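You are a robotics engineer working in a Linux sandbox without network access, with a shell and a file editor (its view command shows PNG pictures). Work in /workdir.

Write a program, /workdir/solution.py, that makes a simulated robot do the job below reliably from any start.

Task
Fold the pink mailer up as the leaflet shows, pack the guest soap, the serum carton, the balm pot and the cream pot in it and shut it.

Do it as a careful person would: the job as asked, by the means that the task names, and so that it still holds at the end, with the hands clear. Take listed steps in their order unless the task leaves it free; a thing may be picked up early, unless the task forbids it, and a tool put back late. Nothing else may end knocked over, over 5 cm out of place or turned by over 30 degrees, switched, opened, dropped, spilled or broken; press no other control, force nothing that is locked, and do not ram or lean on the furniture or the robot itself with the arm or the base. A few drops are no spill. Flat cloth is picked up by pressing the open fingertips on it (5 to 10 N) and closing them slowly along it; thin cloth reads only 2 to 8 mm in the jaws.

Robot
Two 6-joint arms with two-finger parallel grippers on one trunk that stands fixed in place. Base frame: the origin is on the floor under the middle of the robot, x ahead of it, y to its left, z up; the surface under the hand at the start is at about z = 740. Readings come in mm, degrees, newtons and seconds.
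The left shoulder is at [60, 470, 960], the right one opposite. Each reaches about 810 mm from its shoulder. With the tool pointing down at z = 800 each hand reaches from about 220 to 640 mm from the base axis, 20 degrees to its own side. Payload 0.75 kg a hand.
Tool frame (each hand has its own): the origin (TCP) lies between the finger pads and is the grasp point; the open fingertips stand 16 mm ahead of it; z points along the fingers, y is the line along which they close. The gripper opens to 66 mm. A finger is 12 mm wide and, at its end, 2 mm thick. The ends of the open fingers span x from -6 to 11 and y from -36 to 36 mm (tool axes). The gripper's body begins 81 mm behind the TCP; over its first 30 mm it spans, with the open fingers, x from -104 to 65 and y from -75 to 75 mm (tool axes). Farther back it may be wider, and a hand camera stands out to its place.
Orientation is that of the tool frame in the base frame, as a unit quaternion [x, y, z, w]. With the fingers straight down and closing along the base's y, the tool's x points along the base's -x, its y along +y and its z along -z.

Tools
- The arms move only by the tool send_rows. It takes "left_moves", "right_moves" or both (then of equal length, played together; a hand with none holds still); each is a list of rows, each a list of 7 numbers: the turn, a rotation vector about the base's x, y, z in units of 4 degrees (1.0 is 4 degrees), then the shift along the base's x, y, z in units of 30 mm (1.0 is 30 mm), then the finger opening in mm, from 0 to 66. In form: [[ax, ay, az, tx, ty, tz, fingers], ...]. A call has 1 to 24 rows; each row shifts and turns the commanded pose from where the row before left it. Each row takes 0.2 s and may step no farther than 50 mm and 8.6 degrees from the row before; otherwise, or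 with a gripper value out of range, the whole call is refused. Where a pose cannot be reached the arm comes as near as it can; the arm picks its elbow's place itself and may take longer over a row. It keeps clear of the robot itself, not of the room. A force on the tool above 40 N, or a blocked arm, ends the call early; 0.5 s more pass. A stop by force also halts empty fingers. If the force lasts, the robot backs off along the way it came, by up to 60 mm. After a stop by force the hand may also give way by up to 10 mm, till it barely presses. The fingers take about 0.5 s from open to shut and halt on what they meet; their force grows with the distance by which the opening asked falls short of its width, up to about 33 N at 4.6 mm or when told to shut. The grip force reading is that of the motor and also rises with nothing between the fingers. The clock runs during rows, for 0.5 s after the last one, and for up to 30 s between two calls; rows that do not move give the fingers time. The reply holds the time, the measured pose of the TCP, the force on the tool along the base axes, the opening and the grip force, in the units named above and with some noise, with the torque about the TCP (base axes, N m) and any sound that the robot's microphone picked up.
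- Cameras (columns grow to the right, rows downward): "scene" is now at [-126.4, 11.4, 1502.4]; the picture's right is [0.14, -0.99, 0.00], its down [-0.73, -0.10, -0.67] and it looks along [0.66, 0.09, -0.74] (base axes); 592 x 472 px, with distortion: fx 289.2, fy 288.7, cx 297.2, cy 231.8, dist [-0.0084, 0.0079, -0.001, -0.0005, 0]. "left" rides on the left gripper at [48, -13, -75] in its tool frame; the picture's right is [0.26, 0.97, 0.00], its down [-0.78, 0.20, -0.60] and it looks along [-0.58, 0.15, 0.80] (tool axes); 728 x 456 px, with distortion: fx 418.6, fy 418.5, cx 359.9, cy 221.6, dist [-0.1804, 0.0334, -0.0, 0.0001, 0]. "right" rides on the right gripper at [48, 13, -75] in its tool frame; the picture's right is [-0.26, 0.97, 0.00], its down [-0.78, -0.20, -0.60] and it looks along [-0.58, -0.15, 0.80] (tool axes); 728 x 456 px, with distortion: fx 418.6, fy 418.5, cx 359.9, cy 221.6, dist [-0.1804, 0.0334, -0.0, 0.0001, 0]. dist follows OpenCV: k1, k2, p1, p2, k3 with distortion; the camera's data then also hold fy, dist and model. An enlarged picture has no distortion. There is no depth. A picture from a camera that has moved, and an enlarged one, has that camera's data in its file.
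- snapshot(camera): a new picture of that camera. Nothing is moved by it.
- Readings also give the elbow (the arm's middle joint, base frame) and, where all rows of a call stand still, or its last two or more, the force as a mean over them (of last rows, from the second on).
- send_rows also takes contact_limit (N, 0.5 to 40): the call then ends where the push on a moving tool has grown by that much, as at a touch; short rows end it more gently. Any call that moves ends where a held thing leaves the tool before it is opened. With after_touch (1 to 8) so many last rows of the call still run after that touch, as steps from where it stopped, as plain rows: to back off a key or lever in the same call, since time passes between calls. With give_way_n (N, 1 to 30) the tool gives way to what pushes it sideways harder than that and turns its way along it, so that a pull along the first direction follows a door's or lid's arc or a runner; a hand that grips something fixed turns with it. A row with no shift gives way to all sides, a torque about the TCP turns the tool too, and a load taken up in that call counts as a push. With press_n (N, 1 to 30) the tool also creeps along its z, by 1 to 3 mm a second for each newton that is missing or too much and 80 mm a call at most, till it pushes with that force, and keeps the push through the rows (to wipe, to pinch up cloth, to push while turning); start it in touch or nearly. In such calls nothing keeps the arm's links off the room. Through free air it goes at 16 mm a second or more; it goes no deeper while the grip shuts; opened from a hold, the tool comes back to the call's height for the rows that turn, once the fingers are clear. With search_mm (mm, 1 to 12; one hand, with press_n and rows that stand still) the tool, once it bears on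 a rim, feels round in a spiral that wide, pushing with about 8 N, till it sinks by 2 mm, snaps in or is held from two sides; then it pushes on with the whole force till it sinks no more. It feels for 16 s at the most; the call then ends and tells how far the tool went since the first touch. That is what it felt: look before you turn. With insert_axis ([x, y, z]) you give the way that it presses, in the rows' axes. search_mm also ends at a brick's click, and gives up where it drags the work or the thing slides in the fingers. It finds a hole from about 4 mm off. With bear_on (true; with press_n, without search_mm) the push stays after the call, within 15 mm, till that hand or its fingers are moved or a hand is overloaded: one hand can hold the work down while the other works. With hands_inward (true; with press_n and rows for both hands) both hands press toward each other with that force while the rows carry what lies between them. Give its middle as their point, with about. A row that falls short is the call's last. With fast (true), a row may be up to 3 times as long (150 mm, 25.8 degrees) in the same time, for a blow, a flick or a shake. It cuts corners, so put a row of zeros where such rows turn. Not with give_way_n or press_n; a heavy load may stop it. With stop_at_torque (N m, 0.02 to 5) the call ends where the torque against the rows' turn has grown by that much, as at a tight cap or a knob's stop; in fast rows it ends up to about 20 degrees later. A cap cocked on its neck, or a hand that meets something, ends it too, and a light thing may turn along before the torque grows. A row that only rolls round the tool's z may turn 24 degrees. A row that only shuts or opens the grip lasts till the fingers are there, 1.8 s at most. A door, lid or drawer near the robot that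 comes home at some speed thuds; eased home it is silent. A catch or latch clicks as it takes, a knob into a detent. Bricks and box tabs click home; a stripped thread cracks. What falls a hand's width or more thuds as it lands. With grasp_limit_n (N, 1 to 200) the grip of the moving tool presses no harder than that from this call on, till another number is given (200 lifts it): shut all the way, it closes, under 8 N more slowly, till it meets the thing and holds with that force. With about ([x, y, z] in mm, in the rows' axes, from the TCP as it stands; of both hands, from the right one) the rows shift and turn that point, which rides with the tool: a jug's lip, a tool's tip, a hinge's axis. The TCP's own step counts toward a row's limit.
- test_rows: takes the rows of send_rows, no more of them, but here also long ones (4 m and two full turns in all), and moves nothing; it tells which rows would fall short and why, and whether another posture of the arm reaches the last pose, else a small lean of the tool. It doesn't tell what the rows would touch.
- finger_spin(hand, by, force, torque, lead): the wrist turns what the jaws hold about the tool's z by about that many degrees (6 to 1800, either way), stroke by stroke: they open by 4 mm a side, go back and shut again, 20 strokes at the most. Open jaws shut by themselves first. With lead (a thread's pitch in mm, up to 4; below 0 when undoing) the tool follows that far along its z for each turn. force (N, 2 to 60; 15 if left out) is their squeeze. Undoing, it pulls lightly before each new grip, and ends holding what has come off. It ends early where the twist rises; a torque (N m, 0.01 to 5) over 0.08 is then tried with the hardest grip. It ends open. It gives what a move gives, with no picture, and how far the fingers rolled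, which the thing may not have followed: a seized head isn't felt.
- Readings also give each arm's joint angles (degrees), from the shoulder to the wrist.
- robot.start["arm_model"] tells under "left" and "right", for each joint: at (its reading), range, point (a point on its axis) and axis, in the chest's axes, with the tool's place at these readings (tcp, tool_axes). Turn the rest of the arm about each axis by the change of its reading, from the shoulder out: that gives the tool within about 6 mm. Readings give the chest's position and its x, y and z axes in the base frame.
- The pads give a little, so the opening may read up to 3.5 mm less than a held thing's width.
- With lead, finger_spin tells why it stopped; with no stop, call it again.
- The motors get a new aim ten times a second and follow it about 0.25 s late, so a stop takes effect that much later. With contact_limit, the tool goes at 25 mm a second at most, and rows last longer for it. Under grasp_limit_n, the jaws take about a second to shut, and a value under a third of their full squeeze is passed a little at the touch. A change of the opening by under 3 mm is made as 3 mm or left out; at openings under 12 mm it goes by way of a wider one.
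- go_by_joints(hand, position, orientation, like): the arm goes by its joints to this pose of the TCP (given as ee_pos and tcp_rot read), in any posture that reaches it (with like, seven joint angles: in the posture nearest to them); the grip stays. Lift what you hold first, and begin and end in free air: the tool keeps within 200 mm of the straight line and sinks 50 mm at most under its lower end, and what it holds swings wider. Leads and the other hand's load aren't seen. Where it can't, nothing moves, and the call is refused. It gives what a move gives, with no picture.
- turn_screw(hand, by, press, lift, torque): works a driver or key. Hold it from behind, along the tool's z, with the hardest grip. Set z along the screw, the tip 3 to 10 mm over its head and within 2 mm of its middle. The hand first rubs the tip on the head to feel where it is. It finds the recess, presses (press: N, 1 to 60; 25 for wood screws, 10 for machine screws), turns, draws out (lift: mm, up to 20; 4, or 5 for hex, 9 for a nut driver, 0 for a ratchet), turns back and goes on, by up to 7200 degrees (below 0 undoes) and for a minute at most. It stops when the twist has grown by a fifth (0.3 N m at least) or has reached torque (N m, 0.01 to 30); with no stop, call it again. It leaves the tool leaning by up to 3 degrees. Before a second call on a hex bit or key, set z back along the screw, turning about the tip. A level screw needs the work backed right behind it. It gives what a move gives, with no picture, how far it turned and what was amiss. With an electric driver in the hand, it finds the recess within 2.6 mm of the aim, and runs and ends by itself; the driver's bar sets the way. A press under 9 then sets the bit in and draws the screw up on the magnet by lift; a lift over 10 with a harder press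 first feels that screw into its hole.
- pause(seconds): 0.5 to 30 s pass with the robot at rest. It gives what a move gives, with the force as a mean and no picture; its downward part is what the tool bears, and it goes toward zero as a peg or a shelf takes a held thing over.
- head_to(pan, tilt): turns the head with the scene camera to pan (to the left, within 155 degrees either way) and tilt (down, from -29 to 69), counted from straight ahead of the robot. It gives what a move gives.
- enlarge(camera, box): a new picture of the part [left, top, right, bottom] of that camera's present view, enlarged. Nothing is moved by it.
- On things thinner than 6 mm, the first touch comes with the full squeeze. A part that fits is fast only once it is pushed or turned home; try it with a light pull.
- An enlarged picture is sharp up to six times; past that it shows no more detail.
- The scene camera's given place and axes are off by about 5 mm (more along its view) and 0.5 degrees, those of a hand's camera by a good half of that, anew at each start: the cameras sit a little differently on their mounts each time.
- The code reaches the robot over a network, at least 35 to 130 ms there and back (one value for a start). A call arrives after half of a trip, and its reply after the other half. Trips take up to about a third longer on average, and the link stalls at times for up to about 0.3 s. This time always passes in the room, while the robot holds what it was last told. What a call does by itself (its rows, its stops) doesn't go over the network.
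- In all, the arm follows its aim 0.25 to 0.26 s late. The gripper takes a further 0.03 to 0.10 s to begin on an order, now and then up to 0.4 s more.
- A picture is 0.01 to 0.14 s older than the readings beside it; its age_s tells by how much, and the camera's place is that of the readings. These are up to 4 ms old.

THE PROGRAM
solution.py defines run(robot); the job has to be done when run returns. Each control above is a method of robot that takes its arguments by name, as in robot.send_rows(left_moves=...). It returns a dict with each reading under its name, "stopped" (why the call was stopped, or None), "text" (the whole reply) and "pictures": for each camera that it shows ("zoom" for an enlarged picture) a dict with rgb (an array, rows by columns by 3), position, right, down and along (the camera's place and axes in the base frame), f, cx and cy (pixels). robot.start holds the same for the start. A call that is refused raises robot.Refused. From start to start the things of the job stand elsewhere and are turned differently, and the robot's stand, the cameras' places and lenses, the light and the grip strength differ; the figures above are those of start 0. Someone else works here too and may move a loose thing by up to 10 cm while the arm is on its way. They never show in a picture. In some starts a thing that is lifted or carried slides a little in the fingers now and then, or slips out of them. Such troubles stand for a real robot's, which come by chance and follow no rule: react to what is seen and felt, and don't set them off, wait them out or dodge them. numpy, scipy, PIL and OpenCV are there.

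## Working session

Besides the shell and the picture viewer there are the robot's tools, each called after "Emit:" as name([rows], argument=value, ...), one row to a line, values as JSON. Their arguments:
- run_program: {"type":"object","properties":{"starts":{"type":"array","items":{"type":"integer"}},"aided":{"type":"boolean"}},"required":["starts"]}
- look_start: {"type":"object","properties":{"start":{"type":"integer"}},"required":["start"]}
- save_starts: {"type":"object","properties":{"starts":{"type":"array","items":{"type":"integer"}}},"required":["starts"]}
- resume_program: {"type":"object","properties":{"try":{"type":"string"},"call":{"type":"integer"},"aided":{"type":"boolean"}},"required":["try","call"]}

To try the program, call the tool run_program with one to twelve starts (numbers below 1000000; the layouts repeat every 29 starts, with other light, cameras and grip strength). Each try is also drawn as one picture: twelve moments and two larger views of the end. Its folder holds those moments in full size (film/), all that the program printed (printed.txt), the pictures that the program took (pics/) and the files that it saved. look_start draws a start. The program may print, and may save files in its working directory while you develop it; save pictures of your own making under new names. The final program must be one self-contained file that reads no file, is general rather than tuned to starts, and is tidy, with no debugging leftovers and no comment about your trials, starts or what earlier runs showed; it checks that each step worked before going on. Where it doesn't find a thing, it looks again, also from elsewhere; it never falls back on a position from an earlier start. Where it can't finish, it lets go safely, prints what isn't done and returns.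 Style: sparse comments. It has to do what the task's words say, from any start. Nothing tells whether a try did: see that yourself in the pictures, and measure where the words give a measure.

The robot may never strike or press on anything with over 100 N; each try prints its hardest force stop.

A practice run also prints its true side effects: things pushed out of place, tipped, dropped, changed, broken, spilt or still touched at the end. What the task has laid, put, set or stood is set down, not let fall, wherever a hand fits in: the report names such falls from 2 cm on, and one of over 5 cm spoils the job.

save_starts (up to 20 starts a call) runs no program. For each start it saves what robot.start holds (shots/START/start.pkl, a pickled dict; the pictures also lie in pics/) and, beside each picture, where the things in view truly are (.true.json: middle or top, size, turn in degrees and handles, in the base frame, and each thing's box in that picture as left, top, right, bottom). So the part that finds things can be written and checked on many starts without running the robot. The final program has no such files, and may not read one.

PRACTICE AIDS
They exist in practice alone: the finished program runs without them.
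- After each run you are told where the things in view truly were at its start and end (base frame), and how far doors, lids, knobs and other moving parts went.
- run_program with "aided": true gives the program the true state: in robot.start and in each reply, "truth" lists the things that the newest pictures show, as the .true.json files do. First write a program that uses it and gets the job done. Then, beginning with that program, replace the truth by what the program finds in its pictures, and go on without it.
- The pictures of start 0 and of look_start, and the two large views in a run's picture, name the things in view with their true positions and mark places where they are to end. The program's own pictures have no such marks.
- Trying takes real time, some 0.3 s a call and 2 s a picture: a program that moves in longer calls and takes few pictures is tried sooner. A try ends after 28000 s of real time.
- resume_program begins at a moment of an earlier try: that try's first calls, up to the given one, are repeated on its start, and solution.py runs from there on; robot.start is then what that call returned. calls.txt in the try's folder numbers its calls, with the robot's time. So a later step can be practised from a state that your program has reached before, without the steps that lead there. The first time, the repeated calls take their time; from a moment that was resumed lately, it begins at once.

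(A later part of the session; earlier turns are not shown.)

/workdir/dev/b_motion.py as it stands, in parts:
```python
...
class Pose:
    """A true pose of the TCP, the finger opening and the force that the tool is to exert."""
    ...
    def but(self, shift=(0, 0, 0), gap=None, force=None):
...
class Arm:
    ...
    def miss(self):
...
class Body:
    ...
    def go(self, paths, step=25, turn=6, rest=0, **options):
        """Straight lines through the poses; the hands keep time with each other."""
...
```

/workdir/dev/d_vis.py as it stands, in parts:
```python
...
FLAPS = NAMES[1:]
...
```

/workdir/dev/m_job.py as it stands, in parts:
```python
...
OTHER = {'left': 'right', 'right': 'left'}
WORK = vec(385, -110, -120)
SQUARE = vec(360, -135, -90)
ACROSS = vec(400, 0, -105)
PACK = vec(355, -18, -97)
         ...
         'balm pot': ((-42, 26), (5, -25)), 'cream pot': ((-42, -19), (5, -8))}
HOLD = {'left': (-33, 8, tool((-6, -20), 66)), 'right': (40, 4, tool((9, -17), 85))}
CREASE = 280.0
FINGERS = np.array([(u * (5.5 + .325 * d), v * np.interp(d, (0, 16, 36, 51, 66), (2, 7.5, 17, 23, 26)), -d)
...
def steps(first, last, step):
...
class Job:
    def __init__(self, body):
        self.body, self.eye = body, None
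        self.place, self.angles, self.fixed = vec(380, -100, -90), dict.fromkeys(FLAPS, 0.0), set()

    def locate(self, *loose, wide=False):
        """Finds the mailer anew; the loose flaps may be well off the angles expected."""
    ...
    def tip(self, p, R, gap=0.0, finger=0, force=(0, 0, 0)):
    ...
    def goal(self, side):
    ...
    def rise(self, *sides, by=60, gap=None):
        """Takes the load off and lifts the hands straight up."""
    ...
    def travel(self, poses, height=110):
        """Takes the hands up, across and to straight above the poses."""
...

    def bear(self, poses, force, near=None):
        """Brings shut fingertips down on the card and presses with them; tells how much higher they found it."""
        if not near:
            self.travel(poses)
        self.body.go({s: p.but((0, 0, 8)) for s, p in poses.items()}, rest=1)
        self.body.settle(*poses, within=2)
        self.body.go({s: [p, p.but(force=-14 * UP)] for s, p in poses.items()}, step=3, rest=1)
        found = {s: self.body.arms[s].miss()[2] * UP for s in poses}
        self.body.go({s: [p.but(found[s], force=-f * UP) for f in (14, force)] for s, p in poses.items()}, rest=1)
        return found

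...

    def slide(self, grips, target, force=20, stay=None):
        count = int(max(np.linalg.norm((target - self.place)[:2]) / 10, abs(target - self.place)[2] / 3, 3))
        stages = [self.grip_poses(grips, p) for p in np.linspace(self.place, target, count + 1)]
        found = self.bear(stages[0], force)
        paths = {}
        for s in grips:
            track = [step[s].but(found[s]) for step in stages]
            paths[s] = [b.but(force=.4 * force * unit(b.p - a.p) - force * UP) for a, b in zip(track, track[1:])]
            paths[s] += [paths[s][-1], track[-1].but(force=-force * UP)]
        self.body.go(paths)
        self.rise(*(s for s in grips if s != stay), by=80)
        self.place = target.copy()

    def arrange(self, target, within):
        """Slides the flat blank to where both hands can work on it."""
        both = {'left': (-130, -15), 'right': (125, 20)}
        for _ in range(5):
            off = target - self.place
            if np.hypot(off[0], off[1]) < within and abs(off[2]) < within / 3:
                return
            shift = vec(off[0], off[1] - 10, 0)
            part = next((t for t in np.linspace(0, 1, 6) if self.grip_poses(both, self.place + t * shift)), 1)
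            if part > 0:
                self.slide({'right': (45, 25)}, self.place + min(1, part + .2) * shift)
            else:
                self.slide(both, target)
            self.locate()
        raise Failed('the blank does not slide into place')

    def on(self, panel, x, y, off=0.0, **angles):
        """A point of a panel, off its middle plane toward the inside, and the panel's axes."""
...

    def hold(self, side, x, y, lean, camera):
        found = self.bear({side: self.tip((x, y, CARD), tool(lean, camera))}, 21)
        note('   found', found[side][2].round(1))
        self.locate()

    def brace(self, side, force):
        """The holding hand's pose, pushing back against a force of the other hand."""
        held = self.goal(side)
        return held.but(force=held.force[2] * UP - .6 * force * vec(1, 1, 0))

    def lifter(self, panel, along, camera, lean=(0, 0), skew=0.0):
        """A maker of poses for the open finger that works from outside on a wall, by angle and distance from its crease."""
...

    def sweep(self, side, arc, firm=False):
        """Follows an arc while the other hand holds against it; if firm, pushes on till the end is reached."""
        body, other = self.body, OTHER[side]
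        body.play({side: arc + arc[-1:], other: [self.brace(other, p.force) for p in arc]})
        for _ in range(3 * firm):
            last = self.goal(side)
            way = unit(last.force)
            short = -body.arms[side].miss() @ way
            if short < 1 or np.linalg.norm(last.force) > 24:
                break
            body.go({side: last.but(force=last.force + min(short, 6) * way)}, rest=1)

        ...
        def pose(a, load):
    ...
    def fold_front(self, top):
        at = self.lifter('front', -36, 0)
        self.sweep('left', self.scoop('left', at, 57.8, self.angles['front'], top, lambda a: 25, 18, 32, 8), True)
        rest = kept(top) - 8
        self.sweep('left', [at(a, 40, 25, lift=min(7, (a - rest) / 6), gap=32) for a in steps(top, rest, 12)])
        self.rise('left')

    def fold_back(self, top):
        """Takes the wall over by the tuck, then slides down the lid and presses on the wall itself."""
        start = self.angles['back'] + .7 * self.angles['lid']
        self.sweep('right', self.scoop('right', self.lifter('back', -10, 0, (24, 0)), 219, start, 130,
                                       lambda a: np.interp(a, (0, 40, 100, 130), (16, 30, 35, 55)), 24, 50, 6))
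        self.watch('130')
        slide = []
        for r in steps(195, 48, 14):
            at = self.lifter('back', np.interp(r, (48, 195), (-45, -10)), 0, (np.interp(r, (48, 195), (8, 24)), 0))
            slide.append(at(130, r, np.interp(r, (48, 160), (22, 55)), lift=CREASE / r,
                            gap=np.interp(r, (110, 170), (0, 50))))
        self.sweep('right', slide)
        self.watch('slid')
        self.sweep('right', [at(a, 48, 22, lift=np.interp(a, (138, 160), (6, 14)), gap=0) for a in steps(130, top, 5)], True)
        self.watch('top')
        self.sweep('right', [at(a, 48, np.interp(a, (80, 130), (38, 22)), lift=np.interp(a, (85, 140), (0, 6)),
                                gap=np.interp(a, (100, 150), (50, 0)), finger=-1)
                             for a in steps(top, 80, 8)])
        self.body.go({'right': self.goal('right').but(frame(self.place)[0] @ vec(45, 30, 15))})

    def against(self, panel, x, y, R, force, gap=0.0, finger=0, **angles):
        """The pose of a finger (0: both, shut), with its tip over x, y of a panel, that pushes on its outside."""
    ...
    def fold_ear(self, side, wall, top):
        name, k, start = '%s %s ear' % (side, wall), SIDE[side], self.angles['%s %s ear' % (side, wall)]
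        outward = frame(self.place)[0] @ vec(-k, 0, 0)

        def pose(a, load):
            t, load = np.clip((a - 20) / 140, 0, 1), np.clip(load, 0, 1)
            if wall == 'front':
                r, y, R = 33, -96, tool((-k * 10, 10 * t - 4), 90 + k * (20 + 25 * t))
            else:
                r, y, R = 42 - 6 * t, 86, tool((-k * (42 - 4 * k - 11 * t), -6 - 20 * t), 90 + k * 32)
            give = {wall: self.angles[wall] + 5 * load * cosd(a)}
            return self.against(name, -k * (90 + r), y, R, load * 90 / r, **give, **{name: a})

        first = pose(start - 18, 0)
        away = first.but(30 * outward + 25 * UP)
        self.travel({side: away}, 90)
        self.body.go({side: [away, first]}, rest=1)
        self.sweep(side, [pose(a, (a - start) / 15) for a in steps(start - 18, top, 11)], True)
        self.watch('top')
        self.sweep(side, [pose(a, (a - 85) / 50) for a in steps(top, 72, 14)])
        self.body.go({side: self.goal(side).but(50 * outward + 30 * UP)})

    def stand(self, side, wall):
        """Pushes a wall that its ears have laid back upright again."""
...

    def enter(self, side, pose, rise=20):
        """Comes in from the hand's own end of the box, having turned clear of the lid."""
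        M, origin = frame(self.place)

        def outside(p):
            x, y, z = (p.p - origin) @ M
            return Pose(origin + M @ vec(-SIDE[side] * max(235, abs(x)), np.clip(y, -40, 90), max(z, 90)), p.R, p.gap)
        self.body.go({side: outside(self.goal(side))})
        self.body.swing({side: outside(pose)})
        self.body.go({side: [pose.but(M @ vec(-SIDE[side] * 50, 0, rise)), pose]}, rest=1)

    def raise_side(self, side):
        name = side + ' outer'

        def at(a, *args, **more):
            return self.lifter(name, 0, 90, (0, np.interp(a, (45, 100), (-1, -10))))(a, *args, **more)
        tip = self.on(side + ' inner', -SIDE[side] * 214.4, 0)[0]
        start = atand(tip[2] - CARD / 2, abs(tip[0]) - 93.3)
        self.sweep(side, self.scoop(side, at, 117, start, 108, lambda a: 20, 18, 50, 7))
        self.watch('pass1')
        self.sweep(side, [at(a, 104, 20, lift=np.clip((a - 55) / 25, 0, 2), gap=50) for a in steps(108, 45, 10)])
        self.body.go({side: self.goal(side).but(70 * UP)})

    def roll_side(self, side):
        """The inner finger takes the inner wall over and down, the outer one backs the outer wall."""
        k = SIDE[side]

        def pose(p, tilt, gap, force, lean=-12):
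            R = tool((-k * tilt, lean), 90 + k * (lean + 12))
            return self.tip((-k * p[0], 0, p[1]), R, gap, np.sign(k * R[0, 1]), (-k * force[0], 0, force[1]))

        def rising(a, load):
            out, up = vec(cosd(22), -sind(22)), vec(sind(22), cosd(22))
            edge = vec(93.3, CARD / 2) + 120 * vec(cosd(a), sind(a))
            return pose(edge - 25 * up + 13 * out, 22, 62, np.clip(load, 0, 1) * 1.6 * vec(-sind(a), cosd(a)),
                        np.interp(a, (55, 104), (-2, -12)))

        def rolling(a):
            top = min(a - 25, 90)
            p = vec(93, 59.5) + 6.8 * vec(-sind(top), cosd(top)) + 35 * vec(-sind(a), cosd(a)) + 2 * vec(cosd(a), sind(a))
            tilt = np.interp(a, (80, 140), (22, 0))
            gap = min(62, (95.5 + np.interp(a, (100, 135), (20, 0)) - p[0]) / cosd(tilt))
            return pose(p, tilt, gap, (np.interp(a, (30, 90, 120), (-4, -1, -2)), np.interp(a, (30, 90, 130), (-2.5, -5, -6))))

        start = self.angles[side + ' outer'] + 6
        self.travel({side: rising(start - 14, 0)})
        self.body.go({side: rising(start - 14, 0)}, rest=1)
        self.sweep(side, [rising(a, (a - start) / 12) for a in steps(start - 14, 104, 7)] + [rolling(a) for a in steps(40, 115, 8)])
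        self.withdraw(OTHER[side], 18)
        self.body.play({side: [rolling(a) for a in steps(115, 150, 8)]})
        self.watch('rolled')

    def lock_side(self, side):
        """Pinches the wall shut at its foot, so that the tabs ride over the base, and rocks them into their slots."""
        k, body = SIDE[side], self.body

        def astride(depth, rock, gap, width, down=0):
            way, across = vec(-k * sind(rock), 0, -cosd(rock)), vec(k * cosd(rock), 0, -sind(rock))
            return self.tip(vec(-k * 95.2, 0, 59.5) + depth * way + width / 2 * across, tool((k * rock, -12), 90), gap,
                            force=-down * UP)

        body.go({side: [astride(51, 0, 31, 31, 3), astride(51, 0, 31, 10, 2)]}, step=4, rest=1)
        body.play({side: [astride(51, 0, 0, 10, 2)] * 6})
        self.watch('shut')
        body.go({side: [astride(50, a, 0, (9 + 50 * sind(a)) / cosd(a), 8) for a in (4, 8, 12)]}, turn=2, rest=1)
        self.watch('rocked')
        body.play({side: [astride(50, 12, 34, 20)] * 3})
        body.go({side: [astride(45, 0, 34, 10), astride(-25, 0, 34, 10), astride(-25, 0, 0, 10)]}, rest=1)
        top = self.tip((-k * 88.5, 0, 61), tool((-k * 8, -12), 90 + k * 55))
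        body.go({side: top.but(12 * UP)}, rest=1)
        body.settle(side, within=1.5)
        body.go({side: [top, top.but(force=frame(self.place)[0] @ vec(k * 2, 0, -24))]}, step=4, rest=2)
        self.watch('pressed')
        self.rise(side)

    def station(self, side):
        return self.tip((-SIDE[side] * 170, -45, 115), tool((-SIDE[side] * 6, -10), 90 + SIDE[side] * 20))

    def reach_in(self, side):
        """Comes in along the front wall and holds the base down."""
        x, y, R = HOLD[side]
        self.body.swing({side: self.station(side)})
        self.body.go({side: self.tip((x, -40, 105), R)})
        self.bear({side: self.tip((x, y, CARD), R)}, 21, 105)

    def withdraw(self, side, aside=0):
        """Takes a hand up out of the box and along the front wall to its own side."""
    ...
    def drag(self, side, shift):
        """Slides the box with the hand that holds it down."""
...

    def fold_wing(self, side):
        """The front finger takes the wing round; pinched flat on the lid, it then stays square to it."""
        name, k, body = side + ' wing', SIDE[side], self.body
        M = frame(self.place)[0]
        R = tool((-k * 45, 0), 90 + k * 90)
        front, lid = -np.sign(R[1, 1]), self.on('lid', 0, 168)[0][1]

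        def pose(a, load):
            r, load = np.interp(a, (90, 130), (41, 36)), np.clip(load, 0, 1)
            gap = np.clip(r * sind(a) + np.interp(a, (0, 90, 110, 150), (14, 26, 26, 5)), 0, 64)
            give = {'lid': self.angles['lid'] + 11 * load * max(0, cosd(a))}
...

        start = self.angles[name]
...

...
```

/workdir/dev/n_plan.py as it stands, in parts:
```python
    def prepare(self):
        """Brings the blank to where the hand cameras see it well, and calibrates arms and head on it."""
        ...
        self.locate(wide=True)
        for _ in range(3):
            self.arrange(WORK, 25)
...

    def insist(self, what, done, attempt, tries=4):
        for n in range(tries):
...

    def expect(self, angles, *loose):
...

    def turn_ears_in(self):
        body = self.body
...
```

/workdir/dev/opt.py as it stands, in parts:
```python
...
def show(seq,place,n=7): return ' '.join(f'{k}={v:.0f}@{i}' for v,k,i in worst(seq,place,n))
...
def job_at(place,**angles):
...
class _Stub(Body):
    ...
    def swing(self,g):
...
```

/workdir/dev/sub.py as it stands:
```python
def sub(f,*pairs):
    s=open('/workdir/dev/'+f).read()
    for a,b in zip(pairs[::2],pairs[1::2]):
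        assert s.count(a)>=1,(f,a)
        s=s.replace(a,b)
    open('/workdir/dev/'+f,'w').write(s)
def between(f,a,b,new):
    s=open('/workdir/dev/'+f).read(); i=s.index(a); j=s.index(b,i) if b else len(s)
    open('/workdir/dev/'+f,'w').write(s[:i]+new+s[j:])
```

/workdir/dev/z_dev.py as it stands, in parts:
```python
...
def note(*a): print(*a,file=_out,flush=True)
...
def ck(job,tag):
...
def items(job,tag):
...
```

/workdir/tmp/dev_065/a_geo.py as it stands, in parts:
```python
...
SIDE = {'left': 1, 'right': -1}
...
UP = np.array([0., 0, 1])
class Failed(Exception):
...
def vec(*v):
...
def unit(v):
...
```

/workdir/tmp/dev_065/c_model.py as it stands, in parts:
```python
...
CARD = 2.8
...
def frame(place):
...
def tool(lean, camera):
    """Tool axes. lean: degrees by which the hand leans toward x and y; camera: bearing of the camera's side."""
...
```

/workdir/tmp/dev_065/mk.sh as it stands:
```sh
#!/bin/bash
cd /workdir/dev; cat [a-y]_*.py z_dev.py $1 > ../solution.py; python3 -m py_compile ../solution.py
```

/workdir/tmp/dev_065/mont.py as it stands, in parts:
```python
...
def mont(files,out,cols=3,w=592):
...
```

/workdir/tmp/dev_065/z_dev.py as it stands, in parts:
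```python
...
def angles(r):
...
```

```bash
cd /workdir/dev && grep -l "raise_side\|roll_side\|lock_side\|fold_wing\|crease_tuck\|close_lid\|\.pack" old/e*.py | sort -V | tr '\n' ' '; for f in e20 e21 e22 e23 e24 e25 e26 e27 e28; do echo "#### $f"; cat old/$f.py | cut -c1-240; done | head -120
```

```text
old/e16.py old/e22.py old/e23.py old/e24.py old/e25.py old/e26.py old/e27.py old/e28.py #### e20
def run(robot):
    job=rejob(robot,'054','r150'); self=job; body=job.body; A=job.angles; side='left'; k=1; a_=body.arms[side]
    def W(t):
        r=body.call('snapshot',camera='right'); os.makedirs('v',exist_ok=True); cv2.imwrite(f'v/{CALLS[0]:03d}_R{t}.png',r['pictures']['right']['rgb'][:,:,::-1].copy())
        job.watch(side,t); p,R=a_.pose(); M,O=frame(job.place); note('      grip',body.reply['left_grip_force'],'tip',((p+16.5*R[:,2]-O)@M).round(1),'tilt',round(atand(*(-(M.T@R[:,2])[[0,2]])),1),'T',vec(*body.reply['left_torque'])@M)
    def astride(depth, rock, gap, width, force=(0,0)):
        R = tool((k * rock, -12), 90)
        way, across = vec(-k*sind(rock), 0, -cosd(rock)), vec(k*cosd(rock), 0, -sind(rock))
        return self.tip(vec(-k*95.2,0,59.5) + depth*way + width/2*across, R, gap, 0, (-k * force[0], 0, force[1]))
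    body.go({side:[astride(50,0,31,31,(0,-3)),astride(50,0,31,31)]},step=4,rest=1); W('deep')
    body.go({side:astride(50,0,31,10)},step=4,rest=1); W('pre'); ck(job,'pre')
    body.call('send_rows',left_moves=[[0]*7]*6); a_.goal.gap=0; W('shut'); ck(job,'shut')
    for rock in (5,10,15,20):
        body.go({side:astride(50,rock,0,(9+50*sind(rock))/cosd(rock),(0,-8))},turn=2,rest=1); W('rock%d'%rock)
    body.go({side:astride(50,0,30,22)},turn=4,rest=3); W('open')
#### e21
def run(robot):
    job=rejob(robot,'056','shut'); self=job; body=job.body; A=job.angles; side='left'; k=1; a_=body.arms[side]
    def W(t):
        r=body.call('snapshot',camera='right'); os.makedirs('v',exist_ok=True); cv2.imwrite(f'v/{CALLS[0]:03d}_R{t}.png',r['pictures']['right']['rgb'][:,:,::-1].copy())
        job.watch(side,t); p,R=a_.pose(); M,O=frame(job.place); note('      grip',body.reply['left_grip_force'],'tip',((p+16.5*R[:,2]-O)@M).round(1),'tilt',round(atand(*(-(M.T@R[:,2])[[0,2]])),1),'T',vec(*body.reply['left_torque'])@M)
    def astride(depth, rock, gap, width, force=(0,0)):
        R = tool((k * rock, -12), 90)
        way, across = vec(-k*sind(rock), 0, -cosd(rock)), vec(k*cosd(rock), 0, -sind(rock))
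        return self.tip(vec(-k*95.2,0,59.5) + depth*way + width/2*across, R, gap, 0, (-k * force[0], 0, force[1]))
    for rock in (5,7):
        body.go({side:astride(50,rock,0,(9+50*sind(rock))/cosd(rock),(0,-8))},turn=2,rest=1); W('rock%d'%rock)
    body.go({side:astride(50,0,0,9,(0,-8))},turn=2,rest=1); W('back')
    body.go({side:astride(50,0,24,9)},turn=4,rest=3); W('open'); ck(job,'open')
    body.go({side:[astride(-15,0,24,9),astride(-15,0,0,9)]},rest=2); W('above')
    R=tool((-8,-12),0+180)
    body.go({side:[self.tip((-89,0,80),tool((-8,-12),90)),self.tip((-89,0,80),tool((-8,-12),150))]},rest=1)
    body.settle(side)
    for f in (4,10,16,22):
        body.go({side:self.tip((-88,0,61.5),tool((-8,-12),150),force=(0,0,-f))},step=5,rest=1); W('f%d'%f)
    job.rise(side); W('end')
#### e22
DRY={'l':{'left outer':44,'left inner':11},'ld':{'left outer':90,'left top':90,'left inner':90},'rf':{'right inner':11},'rr':{'right outer':44}}
def run(robot):
    job=rejob(robot,'049','raised'); body=job.body; A=job.angles; A['left outer']=44
    job.drag('right',vec(360,-100,0)-vec(*job.place[:2],0))
    look(job,'l','left outer')
    job.roll_side('left'); job.lock_side('left'); look(job,'ld'); ck(job,'leftdone')
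    job.slide({'left':HOLD['left'],'right':(135,-8,tool((8,-6),35))},ACROSS,stay='left'); look(job,'slid'); ck(job,'across')
    job.flick('right',job.lifter('right inner',0,90),56.2,12,3,(2,4,8,12,17,23,30,38,46,54)); look(job,'rf','right inner','right top','right outer')
    job.raise_side('right'); look(job,'rr','right inner','right top','right outer','right front ear','right back ear'); ck(job,'rraised')
    job.roll_side('right'); job.lock_side('right'); look(job,'end'); ck(job,'sides')
#### e23
def run(robot):
    job=rejob(robot,'058','across'); body=job.body; A=job.angles
    job.flick('right',job.lifter('right inner',0,90),56.2,12,3,(2,4,8,12,17,23,30,38,46,54)); A['right inner']=11; look(job,'rf','right inner')
    job.raise_side('right'); A['right outer']=44; look(job,'rr','right outer'); ck(job,'rraised')
    job.roll_side('right'); job.lock_side('right'); look(job,'end'); ck(job,'sides')
    job.withdraw('right')
    job.slide({'left':HOLD['left']},vec(345,-30,job.place[2])); look(job,'slid'); job.withdraw('left'); look(job,'free'); ck(job,'boxed')
#### e24
DRY={'rw':{'right wing':95},'lw':{'left wing':95}}
def run(robot):
    job=rejob(robot,'059','boxed'); body=job.body; A=job.angles
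    HOLD['right']=(20,-2,tool((5,-17),88))
    job.watch=lambda s,t:look(job,t,s+' wing','lid',radius=120,at=(-SIDE[s]*60,40,90))
    job.slide({'left':HOLD['left']},vec(*PACK[:2],job.place[2]),stay='left'); look(job,'slid')
    job.fold_wing('right'); look(job,'rw','right wing'); A['right wing']=95
    job.withdraw('left'); job.reach_in('right'); look(job,'held','right wing')
    job.fold_wing('left'); look(job,'lw','left wing'); job.withdraw('right'); look(job,'free','left wing','right wing','lid')
    ck(job,'wings')
#### e25
def run(robot):
    job=rejob(robot,'061','wings'); body=job.body; A=job.angles
    body.go({'left':job.tip((-230,-20,130),frame(job.place)[0].T@job.goal('left').R,66),'right':job.goal('right').but((40,-90,20))})
    for n in ITEMS:
        job.pack(n); items(job,n[:5])
    body.play({'left':[job.goal('left')]},grasp_limit_n=200)
    look(job,'packed','left wing','right wing','lid'); ck(job,'packed')
#### e26
DRY={'creased':{'tuck':40}}
def run(robot):
    job=rejob(robot,'062','packed'); body=job.body; A=job.angles
    job.watch=lambda s,t:look(job,t,'tuck','lid',radius=130,at=(0,20,110))
    body.go({s:job.goal(s).but(gap=0) for s in SIDE})
    job.slide({'left':(-89,-15,tool((-22,-14),135),61),'right':(90,3,tool((42,-7),-45),61)},PACK,stay='right'); look(job,'held')
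    job.crease_tuck(80); look(job,'creased','tuck','lid')
    ck(job,'tuck')
#### e27
DRY={'creased':{'tuck':40}}
def run(robot):
    job=rejob(robot,'063','tuck'); body=job.body; A=job.angles
    job.watch=lambda s,t:look(job,t,'tuck','lid',radius=130,at=(0,0,80))
    body.arms['right'].resync(body.arms['right'].command); 
    job.back_up(); look(job,'backed')
    M=frame(job.place)[0]; body.go({'right':job.goal('right').but(M@vec(0,-25,0))},step=5); job.place[:2]+=(M@vec(0,-25,0))[:2]; look(job,'pushed')
    body.go({'left':job.goal('left').but((0,0,-110))}) if 0 else None
    job.crease_tuck(85); look(job,'creased','tuck','lid')
    ck(job,'tuck')
    job.close_lid(); look(job,'end','tuck','lid')
#### e28
def run(robot):
    job=rejob(robot,'064','tuck'); body=job.body; A=job.angles
    job.watch=lambda s,t:look(job,t,'tuck','lid',radius=130,at=(0,0,80))
    job.close_lid(); body.go({'left':job.goal('left').but((0,120,40))}); look(job,'end','tuck','lid'); body.call('pause',seconds=10); look(job,'later','tuck','lid')
    for t in body.call('snapshot',camera='scene')['truth']:
        if 'tuck' in t['name'] or t['name'].endswith('lid'): note(t)
```

```bash
cd /workdir && ls shots | tr '\n' ' '; ls shots/1 shots/1/pics; cd dev; python3 - <<'E'
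from mont import mont
import glob
fs=[f'/workdir/shots/{s}/pics/000_scene.png' for s in (5,10,20,26)]
mont(fs,'/workdir/tmp/m.png',2,592)
E
grep -h -i "click" /workdir/runs/05[6-9]*/out.txt | head
```

```text
0 1 10 11 12 13 14 15 16 17 18 19 2 20 21 22 23 24 25 26 27 28 3 4 5 6 7 8 9 shots/1:
pics
start.pkl

shots/1/pics:
000_left.json
000_left.png
000_left.true.json
000_right.json
000_right.png
000_right.true.json
000_scene.json
000_scene.png
000_scene.true.json
320 >> heard: click, click
290 >> heard: click, click
337 >> heard: click, click
```

View /workdir/tmp/m.png

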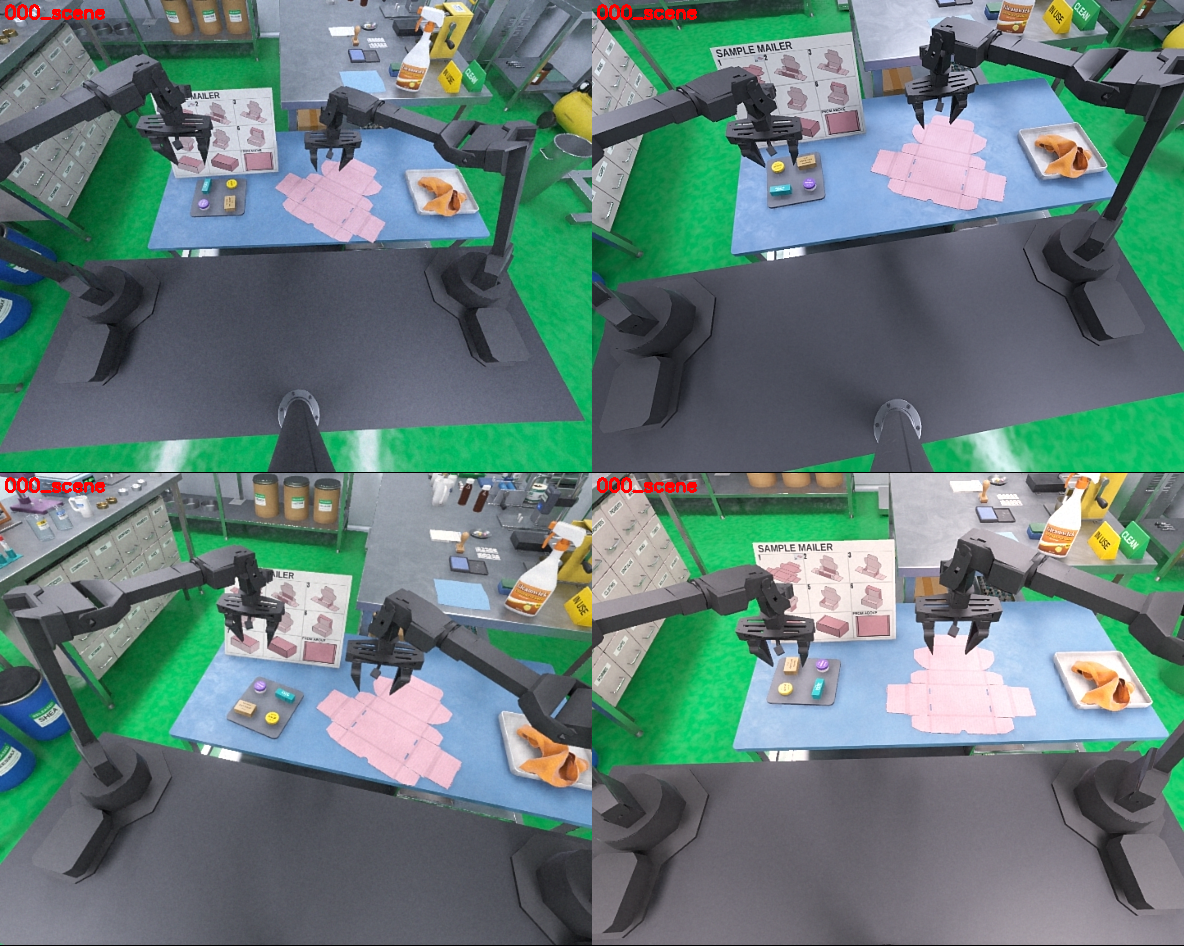

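```bash
cd /workdir/dev && python3 - <<'E'
from sub import *
sub('m_job.py',"r, y, R = 42 - 6 * t, 86, tool((-k * (42 - 4 * k - 11 * t), -6 - 20 * t), 90 + k * 32)",
 "r, y, R = 46 - 3 * t, 92, tool((-k * 53, -13 - 4 * k - 8 * t), 90 + k * (26 + 10 * t))",
 "lift=np.interp(a, (138, 160), (6, 14)), gap=0) for a in steps(130, top, 5)], True)","lift=np.interp(a, (138, 160), (6, 14)), gap=0) for a in steps(130, top, 5)], 18)",
 "def sweep(self, side, arc, firm=False):","def sweep(self, side, arc, firm=0):",
 "if firm, pushes on till the end is reached.","pushes on with up to firm newtons till its end is reached.",
 "for _ in range(3 * firm):","for _ in range(3):",
 "np.linalg.norm(last.force) > 24:","np.linalg.norm(last.force) >= firm:",
 "            way = unit(last.force)\n            short = -body.arms[side].miss() @ way\n            if short < 1 or np.linalg.norm(last.force) >= firm:\n                break\n            body.go({side: last.but(force=last.force + min(short, 6) * way)}, rest=1)",
 "            spare = firm - np.linalg.norm(last.force)\n            if spare < 1 or -body.arms[side].miss() @ unit(last.force) < 1:\n                break\n            more = min(-body.arms[side].miss() @ unit(last.force), 6, spare)\n            body.go({side: last.but(force=last.force + more * unit(last.force))}, rest=1)",
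 "lambda a: 25, 18, 32, 8), True)","lambda a: 25, 18, 32, 8), 24)",
 "steps(start - 18, top, 11)], True)","steps(start - 18, top, 11)], 12)")
between('n_plan.py','    def turn_ears_in',None,'''    def turn_ear_in(self, side, wall):
        ear = '%s %s ear' % (side, wall)

        def attempt(n):
            if wall == 'back':
                self.stand_wall(side, wall, 78)
            self.fold_ear(side, wall, 163 + 3 * n)
            self.expect({ear: 85, wall: 68})

        self.insist('the %s does not stay in' % ear, lambda: self.angles[ear] > 70, attempt, 3)

    def stand_wall(self, side, wall, least):
        def attempt(n):
            self.stand(side, wall)
            self.expect({wall: 88})

        self.insist('the %s wall does not stand' % wall, lambda: self.angles[wall] > least, attempt, 3)

    def turn_ears_in(self):
        body = self.body
        self.travel({'right': self.tip((215, 0, 100), tool((8, -4), 35))})
        self.slide({'left': (-128, -5, tool((-10, -16), 135)), 'right': (135, -8, tool((8, -6), 35))}, SQUARE)
        body.go({s: self.goal(s).but((0, 60 * k, 0)) for s, k in SIDE.items()})
        self.locate()
        for side, hold in (('left', (40, 4, (9, -17), 85)), ('right', (-30, -3, (-28, -13), 90))):
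            self.hold(OTHER[side], *hold)
            for wall in ('back', 'front'):
                self.turn_ear_in(side, wall)
            if side == 'left':
                self.rise('right', by=90)
                body.go({'right': self.goal('right').but((0, -150, 0))})
        for wall in ('front', 'back'):
            self.stand_wall('right', wall, 83)
        self.rise('left', by=90)
        body.go({'left': self.goal('left').but((0, 130, 0))})
        self.locate(*[name for name in FLAPS if 'ear' in name], 'front', 'back')
        ck(self, 'ears')

    def build_side(self, side):
        outer, top, inner = (side + ' ' + part for part in ('outer', 'top', 'inner'))
        ears = [side + ' front ear', side + ' back ear']

        def flick(n):
            self.flick(side, self.lifter(inner, 0, 90), 56.2, 12, 3, (2, 4, 8, 12, 17, 23, 30, 38, 46, 54))
            self.expect({inner: 11}, outer)

        def raise_outer(n):
            self.raise_side(side)
            self.expect({outer: 44}, inner, *ears)

        self.insist('the %s side does not lift' % side, lambda: self.on(inner, -SIDE[side] * 214.4, 0)[0][2] > 8, flick)
        self.insist('the %s side does not stand' % side, lambda: self.angles[outer] > 30, raise_outer, 2)
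        ck(self, side + '_raised')
        if side == 'left':
            self.drag('right', vec(360 - self.place[0], -100 - self.place[1], 0))
            self.locate()
        self.roll_side(side)
        self.lock_side(side)
        self.expect(dict.fromkeys([outer, top, inner], 90.0), 'front', 'back')
        self.angles.update(dict.fromkeys(ears, 90.0))
        self.fixed.update([outer, top, inner] + ears)

    def build_sides(self):
        self.reach_in('right')
        self.locate()
        self.build_side('left')
        ck(self, 'left')
        self.slide({'left': HOLD['left'], 'right': (135, -8, tool((8, -6), 35))}, ACROSS, stay='left')
        self.locate()
        ck(self, 'across')
        self.build_side('right')
        self.withdraw('right')
        self.locate()
        ck(self, 'sides')

    def turn_wing_in(self, side):
        def attempt(n):
            self.fold_wing(side)
            self.expect({side + ' wing': 95}, 'lid')

        self.insist('the %s wing does not stay in' % side, lambda: self.angles[side + ' wing'] > 86, attempt, 3)

    def turn_wings_in(self):
        self.slide({'left': HOLD['left']}, vec(*PACK[:2], self.place[2]), stay='left')
        self.locate()
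        self.turn_wing_in('right')
        self.withdraw('left')
        self.reach_in('right', (20, -2, tool((5, -17), 88)))
        self.locate()
        self.turn_wing_in('left')
        self.withdraw('right')
        self.locate('left wing', 'right wing', 'lid')
        ck(self, 'wings')
''')
sub('m_job.py','''    def reach_in(self, side):
        """Comes in along the front wall and holds the base down."""
        x, y, R = HOLD[side]''','''    def reach_in(self, side, hold=None):
        """Comes in along the front wall and holds the base down."""
        x, y, R = hold or HOLD[side]''')
E
cat > t2.py <<'E'
from opt import *
for side in SIDE:
  k=SIDE[side]; place=vec(362,-137,-92); name=side+' back ear'
  for w in (87,78):
    j=job_at(place,front=87,back=w,left_front_ear=-34,right_front_ear=-34,left_back_ear=-22,right_back_ear=-22); seq=[]
    for a in (-40,-15,10,35,60,90,120,145,163):
        t=np.clip((a-20)/140,0,1); A={'back':w+np.interp(a,(-22,-7,60,120,163),(0,5,3,-8,62-w)),name:a}
        r, y, R = 46 - 3 * t, 92, tool((-k * 53, -13 - 4 * k - 8 * t), 90 + k * (26 + 10 * t))
        seq.append(({side:j.against(name,-k*(90+r),y,R,0,**A)},{**j.angles,**A},[name]))
    print(side,w,show(seq,place))
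# stand back with left hand while right holds
j=job_at(place,front=87,back=65,left_front_ear=-34,right_front_ear=-34,left_back_ear=40,right_back_ear=-22)
for side in SIDE:
  k=SIDE[side]; seq=[]
  for a in steps(49,97,7):
    seq.append(({side:j.against(side+' wing',-k*112,172,tool((-k*10,18),270-k*20),0,back=a)},{**j.angles,'back':max(a,65)},[side+' wing']))
  print('stand',side,show(seq,place))
E
export OMP_NUM_THREADS=1; python3 t2.py
```

```text
left 87 lslack=12@0 l.f-/back=17@8 l.rail/left inner=19@8 l.rail/left outer=19@8 l.rail/left top=19@8 l.d405/left wing=20@0 lq5=20@8
left 78 lslack=8@0 ltable=9@0 l.rail/left wing=14@0 l.f-/back=17@8 l.rail/left inner=18@0 l.rail/left outer=19@8 l.rail/left top=19@8
right 87 r.f+/back=18@8 r.f-/lid=20@8 r.f+/right wing=21@8 r.rail/right wing=22@4 r.rail/right inner=24@4 rtable=25@0 r.rail/right outer=25@8
right 78 rtable=15@0 r.rail/right wing=16@0 r.f+/back=18@8 r.rail/right inner=19@0 r.f-/lid=20@8 r.f+/right wing=21@8 r.rail/right outer=25@8
stand left lW=-71@0 l.rail/tuck=-1@1 l.f-/lid=24@1 l.rail/lid=28@0 l.rail/left wing=32@0 l.f+/back=55@0 l.f-/left back ear=57@0
stand right r.rail/tuck=-1@1 rslack=22@0 r.f+/lid=24@1 r.rail/lid=28@0 r.rail/right wing=32@0 rW=39@0 r.f+/back=55@0
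```

```bash
cd /workdir/dev && cp m_job.py old/m_job_v2.py && cp n_plan.py old/n_plan_v1.py && python3 - <<'E'
from sub import *
between('m_job.py',"HOLD = {'left'","CREASE =",'''# what is worked on: the hand that holds the mailer down meanwhile, where, and its axes
GRIPS = {'tuck edge': ('left', -30, -5, tool((-12, -26), 243)), 'front': ('right', -4, 12, tool((30, 14), 200)),
         'back': ('left', -142, -15, tool((-36, -10), 190)), 'right ears': ('left', -30, -3, tool((-28, -13), 90)),
         'left': ('right', 40, 4, tool((9, -17), 85)), 'right': ('left', -33, 8, tool((-6, -20), 66)),
         'left wing': ('right', 20, -2, tool((5, -17), 88))}
''')
sub('m_job.py',"self.body, self.eye = body, None","self.body, self.eye, self.grip = body, None, None",
 "def bear(self, poses, force, near=None):","def bear(self, poses, force, near=False):",
 "def slide(self, grips, target, force=20, stay=None):\n","def slide(self, grips, target, force=20):\n        self.let_go()\n",
 "        self.rise(*(s for s in grips if s != stay), by=80)\n","        self.rise(*grips, by=100)\n",
 "self.withdraw(OTHER[side], 18)","self.let_go(18)")
between('m_job.py',"    def hold(self","    def brace",'''    def hold(self, work):
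        """Has the mailer held down as this work needs it."""
        if self.grip == work:
            return
        self.let_go()
        side, x, y, R = GRIPS[work]
        walled = abs(x) < 90 and self.angles['back'] > 40
        if walled:
            self.enter(side, self.tip((x, -40, 105), R), 0)
        found = self.bear({side: self.tip((x, y, CARD), R)}, 21, walled)
        note('   found', found[side][2].round(1))
        self.grip = work
        self.locate()

    def let_go(self, aside=0):
        if self.grip:
            side, self.grip = GRIPS[self.grip][0], None
            self.withdraw(side, aside)

    def withdraw(self, side, aside=0):
        """Takes a hand up from the mailer and along the front wall to its own side."""
        M, origin = frame(self.place)
        free = self.goal(side).but(force=0 * UP)
        x, y, z = (free.p - origin) @ M
        high = free.but(M @ vec(-SIDE[side] * 2 * aside, -42 - y, max(100, z) - z + 20))
        self.body.go({side: [free, free.but(M @ vec(-SIDE[side] * aside, -10, 35)), high, self.outside(side, high)]})

    def drag(self, target):
        """Slides the box with the hand that holds it down."""
        side, shift = GRIPS[self.grip][0], np.r_[target[:2] - self.place[:2], 0]
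        held = self.goal(side)
        pull = held.but(force=held.force[2] * (UP - .4 * unit(shift)))
        self.body.go({side: [pull, pull.but(shift), held.but(shift)]}, step=10)
        self.place[:2] = target[:2]
        self.locate()

''')
between('m_job.py',"    def enter(self","    def raise_side",'''    def outside(self, side, pose):
        """The pose shifted to beyond the hand's own end of the mailer, where it can turn clear of the lid."""
        M, origin = frame(self.place)
        x, y, z = (pose.p - origin) @ M
        return Pose(origin + M @ vec(-SIDE[side] * max(235, abs(x)), np.clip(y, -40, 90), max(z, 90)), pose.R, pose.gap)

    def enter(self, side, pose, rise=20):
        self.body.go({side: self.outside(side, self.goal(side))})
        self.body.swing({side: self.outside(side, pose)})
        self.body.go({side: [pose.but(frame(self.place)[0] @ vec(-SIDE[side] * 50, 0, rise)), pose]}, rest=1)

''')
between('m_job.py',"    def station(self","    def fold_wing",'')
sub('m_job.py',"        self.rise('left')\n\n    def fold_back","        self.withdraw('left')\n\n    def fold_back",
 "        self.body.go({'right': self.goal('right').but(frame(self.place)[0] @ vec(45, 30, 15))})",
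 "        self.body.go({'right': [self.goal('right').but(frame(self.place)[0] @ vec(*v)) for v in ((45, 30, 15), (290, 30, 45))]})",
 "        self.watch('pressed')\n        self.rise(side)","        self.watch('pressed')\n        self.withdraw(side)")
between('n_plan.py','    def insist',None,'''    def insist(self, what, done, attempt, tries=3):
        for _ in range(tries):
            if done():
                return
            attempt()
        if not done():
            raise Failed(what)

    def expect(self, angles, *loose):
        self.angles.update(angles)
        self.locate(*angles, *loose)

    def away_from(self, target, within):
        off = target - self.place
        return np.hypot(off[0], off[1]) > within or abs(off[2]) > within / 3

    def raise_walls(self):
        def flick_back():
            self.hold('tuck edge')
            self.flick('right', self.lifter('back', 97, 0, skew=.35), 157.5, 7, 1.8, (1, 3, 6, 10, 14, 19, 24, 29))
            self.expect({'back': 3}, 'lid')

        def flick_front():
            self.hold('front')
            self.flick('left', self.lifter('front', -22, 0), 57.8, 12, 4.8, (2, 4, 8, 12, 17, 23, 30))
            self.expect({'front': 8})

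        def fold_front():
            self.hold('front')
            self.fold_front(163)
            self.expect({'front': 87, 'left front ear': -34, 'right front ear': -34})

        def fold_back():
            self.hold('back')
            self.fold_back(157)
            self.expect({'back': 85, 'lid': 1, 'left back ear': -22, 'right back ear': -22})

        self.arrange(WORK, 7)
        self.insist('the back wall does not lift', lambda: self.on('tuck', 0, 275)[0][2] > 8, flick_back, 5)
        self.insist('the front wall does not lift', lambda: self.angles['front'] > 5, flick_front, 5)
        self.insist('the front wall does not stand', lambda: self.angles['front'] > 70, fold_front, 1)
        ck(self, 'front')
        self.insist('the back wall does not stand', lambda: self.angles['back'] > 70, fold_back, 1)
        ck(self, 'walls')

    def turn_ear_in(self, side, wall):
        ear = '%s %s ear' % (side, wall)

        def attempt():
            if wall == 'back':
                self.stand_wall(wall, 78)
            self.hold('left' if side == 'left' else 'right ears')
            self.fold_ear(side, wall, 163)
            self.expect({ear: 85, wall: 68})

        self.insist('the %s does not stay in' % ear, lambda: self.angles[ear] > 70, attempt)

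    def stand_wall(self, wall, least):
        def attempt():
            self.hold('right ears')
            self.stand('right', wall)
            self.expect({wall: 88})

        self.insist('the %s wall does not stand' % wall, lambda: self.angles[wall] > least, attempt)

    def turn_ears_in(self):
        self.slide({'left': (-128, -5, tool((-10, -16), 135)), 'right': (135, -8, tool((8, -6), 35))}, SQUARE)
        self.body.go({s: self.outside(s, self.goal(s)) for s in SIDE})
        self.locate('front', 'back')
        for side in SIDE:
            for wall in ('back', 'front'):
                self.turn_ear_in(side, wall)
        for wall in ('front', 'back'):
            self.stand_wall(wall, 83)
        ck(self, 'ears')

    def build_side(self, side):
        outer, top, inner = (side + ' ' + part for part in ('outer', 'top', 'inner'))
        ears = [side + ' front ear', side + ' back ear']

        def flick():
            self.hold(side)
            self.flick(side, self.lifter(inner, 0, 90), 56.2, 12, 3, (2, 4, 8, 12, 17, 23, 30, 38, 46, 54))
            self.expect({inner: 11}, outer)

        def raise_outer():
            self.hold(side)
            self.raise_side(side)
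            self.expect({outer: 44}, inner, *ears)

        self.insist('the %s side does not lift' % side, lambda: self.on(inner, -SIDE[side] * 214.4, 0)[0][2] > 8, flick, 5)
        self.insist('the %s side does not stand' % side, lambda: self.angles[outer] > 30, raise_outer, 2)
        ck(self, side + '_raised')
        self.hold(side)
        if side == 'left':
            self.drag(vec(360, -100))
        self.roll_side(side)
        self.lock_side(side)
        self.angles.update(dict.fromkeys(ears, 90.0))
        self.expect(dict.fromkeys([outer, top, inner], 90.0), 'front', 'back')
        self.angles.update(dict.fromkeys([outer, top, inner] + ears, 90.0))
        self.fixed.update([outer, top, inner] + ears)

    def build_sides(self):
        self.build_side('left')
        ck(self, 'left')
        self.slide({'left': GRIPS['right'][1:], 'right': (135, -8, tool((8, -6), 35))}, ACROSS)
        self.body.go({s: self.outside(s, self.goal(s)) for s in SIDE})
        self.locate()
        ck(self, 'across')
        self.build_side('right')
        ck(self, 'sides')

    def turn_wing_in(self, side):
        def attempt():
            self.hold('right' if side == 'right' else 'left wing')
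            self.fold_wing(side)
            self.expect({side + ' wing': 95}, 'lid')

        self.insist('the %s wing does not stay in' % side, lambda: self.angles[side + ' wing'] > 86, attempt)

    def turn_wings_in(self):
        self.hold('right')
        self.drag(PACK)
        for side in ('right', 'left'):
            self.turn_wing_in(side)
        self.let_go()
        self.locate('left wing', 'right wing', 'lid')
        ck(self, 'wings')
''')
sub('m_job.py',"            off = target - self.place\n            if np.hypot(off[0], off[1]) < within and abs(off[2]) < within / 3:\n                return\n","            if not self.away_from(target, within):\n                return\n            off = target - self.place\n")
E
cat > e2.py <<'E'
def run(robot):
    job=Job(Body(robot)); job.prepare(); ck(job,'cal')
    try: job.raise_walls(); job.turn_ears_in(); job.build_sides(); job.turn_wings_in()
    except Failed as e: note('FAILED',e)
E
./mk.sh e2.py; cat dry.py | head -70
```

```text
# offline: plays solution.py with an ideal robot; reports reach, joint slack, plate, hand-hand and hand-panel distances
import sys,os,types
from off import handpts,cloud,panelpts,cKDTree
os.chdir('/workdir/tmp')
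G={'__name__':'sol'}; exec(compile(open('/workdir/solution.py').read(),'solution.py','exec'),G); globals().update({k:v for k,v in G.items() if k[0]!='_'})
S={}; JOB=[]
def low(k,v,tag=''):
    if k not in S or v<S[k][0]: S[k]=(v,tag)
def play(self,tracks,**o):
    n=max(len(t) for t in tracks.values())
    for i in range(n):
        for s,t in tracks.items(): a=self.arms[s]; a.row(t[min(i,len(t)-1)]); a.q=a.target.copy(); a.gap=a.goal.gap
        for s,t in tracks.items():
            if JOB: JOB[0].angles.update(getattr(t[min(i,len(t)-1)],'fold',{}))
        C={s:cloud(s,a.goal)[1] for s,a in self.arms.items()}; A={s:np.vstack(list(c.values())) for s,c in C.items()}
        for s in tracks:
            a=self.arms[s]; low(s[0]+'W',604-np.linalg.norm(a.goal.p-HAND*a.goal.R[:,2]-shoulder(s))); low(s[0]+'slack',slack(a.q),str(np.minimum(a.q-LIMITS[:,0],LIMITS[:,1]-a.q).argmin()+1)); low(s[0]+'q5',abs(a.q[4]))
            low(s[0]+'plate',np.hypot(np.maximum(A[s][:,0]-170,0),np.maximum(A[s][:,2]-850,0)).min())
            low(s[0]+'table',min(v[:,2].min() for k,v in C[s].items() if k!='finger')-TABLE)
            if JOB and PAN:
                key=(tuple(JOB[0].place),tuple(JOB[0].angles.values()))
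                if PAN[0]!=key: PAN[:]=[key,{n:cKDTree(P) for n,P in panelpts(JOB[0].place,JOB[0].angles,5).items()}]
                for nme,T in PAN[1].items():
                    for k,v in C[s].items():
                        if k!='finger' or (T.data[:,2].max()>755 and ('-f' in sys.argv or SW)): low(f'{s[0]}.{k}/{nme}',T.query(v,distance_upper_bound=12)[0].min()+8,where(a) if '-w' in sys.argv else '')
        if np.linalg.norm(self.arms['left'].goal.p-self.arms['right'].goal.p)<450: low('hands',*min((cKDTree(u).query(v)[0].min(),k+'-'+j+(where(self.arms[list(tracks)[0]]) if JOB else '') if '-w' in sys.argv else '') for k,u in C['left'].items() for j,v in C['right'].items()))
PAN=[None]; SW=[]
_sw=Body.swing
def sw(self,g): SW.append(1); _sw(self,g); SW.clear()
Body.swing=sw
def where(a):
    M,O=frame(JOB[0].place); return str(((a.goal.p+16.5*a.goal.R[:,2]-O)@M).round().astype(int)).replace(' ',',')+str([int(v) for v in JOB[0].angles.values() if v>10])
def report(tag):
    print(tag,'|',' '.join(f"{k}={v-(8 if '/' in k else 0):.0f}{'#'+t if t else ''}" for k,(v,t) in S.items() if v<(18 if '/' in k else 25))); S.clear()
def loc(self,tag='loc',*a,**k): JOB[:]=[self]; report(tag); return {}
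Body.play=play; Arm.learn=lambda *a:None; Job.locate=loc; Body.call=lambda *a,**k:{}
G['look']=lambda job,tag,*p,**k:(job.angles.update({k:v for k,v in G.get('DRY',{}).get(tag,{}).items()}),job.locate(tag))
Job.watch=lambda j,s,t:j.locate(t); G['items']=lambda j,t:j.locate(t); Job.find=lambda j,n:(vec(350,300,748),10); Body.reply={'text':'','left_grip_force':0}
G['hpeek']=G['peek']=G['note']=G['ck']=G['checkpoint']=lambda *a,**k:None
_lf=Job.lifter
def lf(self,panel,*a,**k):
    at=_lf(self,panel,*a,**k); JOB[:]=[self]
    def f(angle,*a,**k):
        p=at(angle,*a,**k)
        if len(a)>3 or 'lift' in k: p.fold={panel:angle}
        return p
    return f
Job.lifter=lf
_ag=Job.against
def ag(self,panel,x,y,R,force,*a,**k):
    p=_ag(self,panel,x,y,R,force,*a,**k); JOB[:]=[self]
    if force>0: p.fold={n:v for n,v in k.items() if n in PANELS}
    return p
Job.against=ag
_sl,_be,_ri=Job.slide,Job.bear,Job.rise
def sl(self,grips,target,*a,**k):
    def be(*a,**k): r=_be(self,*a,**k); JOB.clear(); return r
    def ri(*a,**k): self.place=target.copy(); JOB[:]=[self]; _ri(self,*a,**k)
    self.bear,self.rise=be,ri; _sl(self,grips,target,*a,**k); del self.bear,self.rise
Job.slide=sl
try: G['run'](types.SimpleNamespace(start={'text':'','left_grip_force':0}))
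except Failed as e:
    import traceback; report('FAILED '+str(e)); print([f'{f.name}:{f.lineno}' for f in traceback.extract_tb(e.__traceback__)][1:])
report('end')
```

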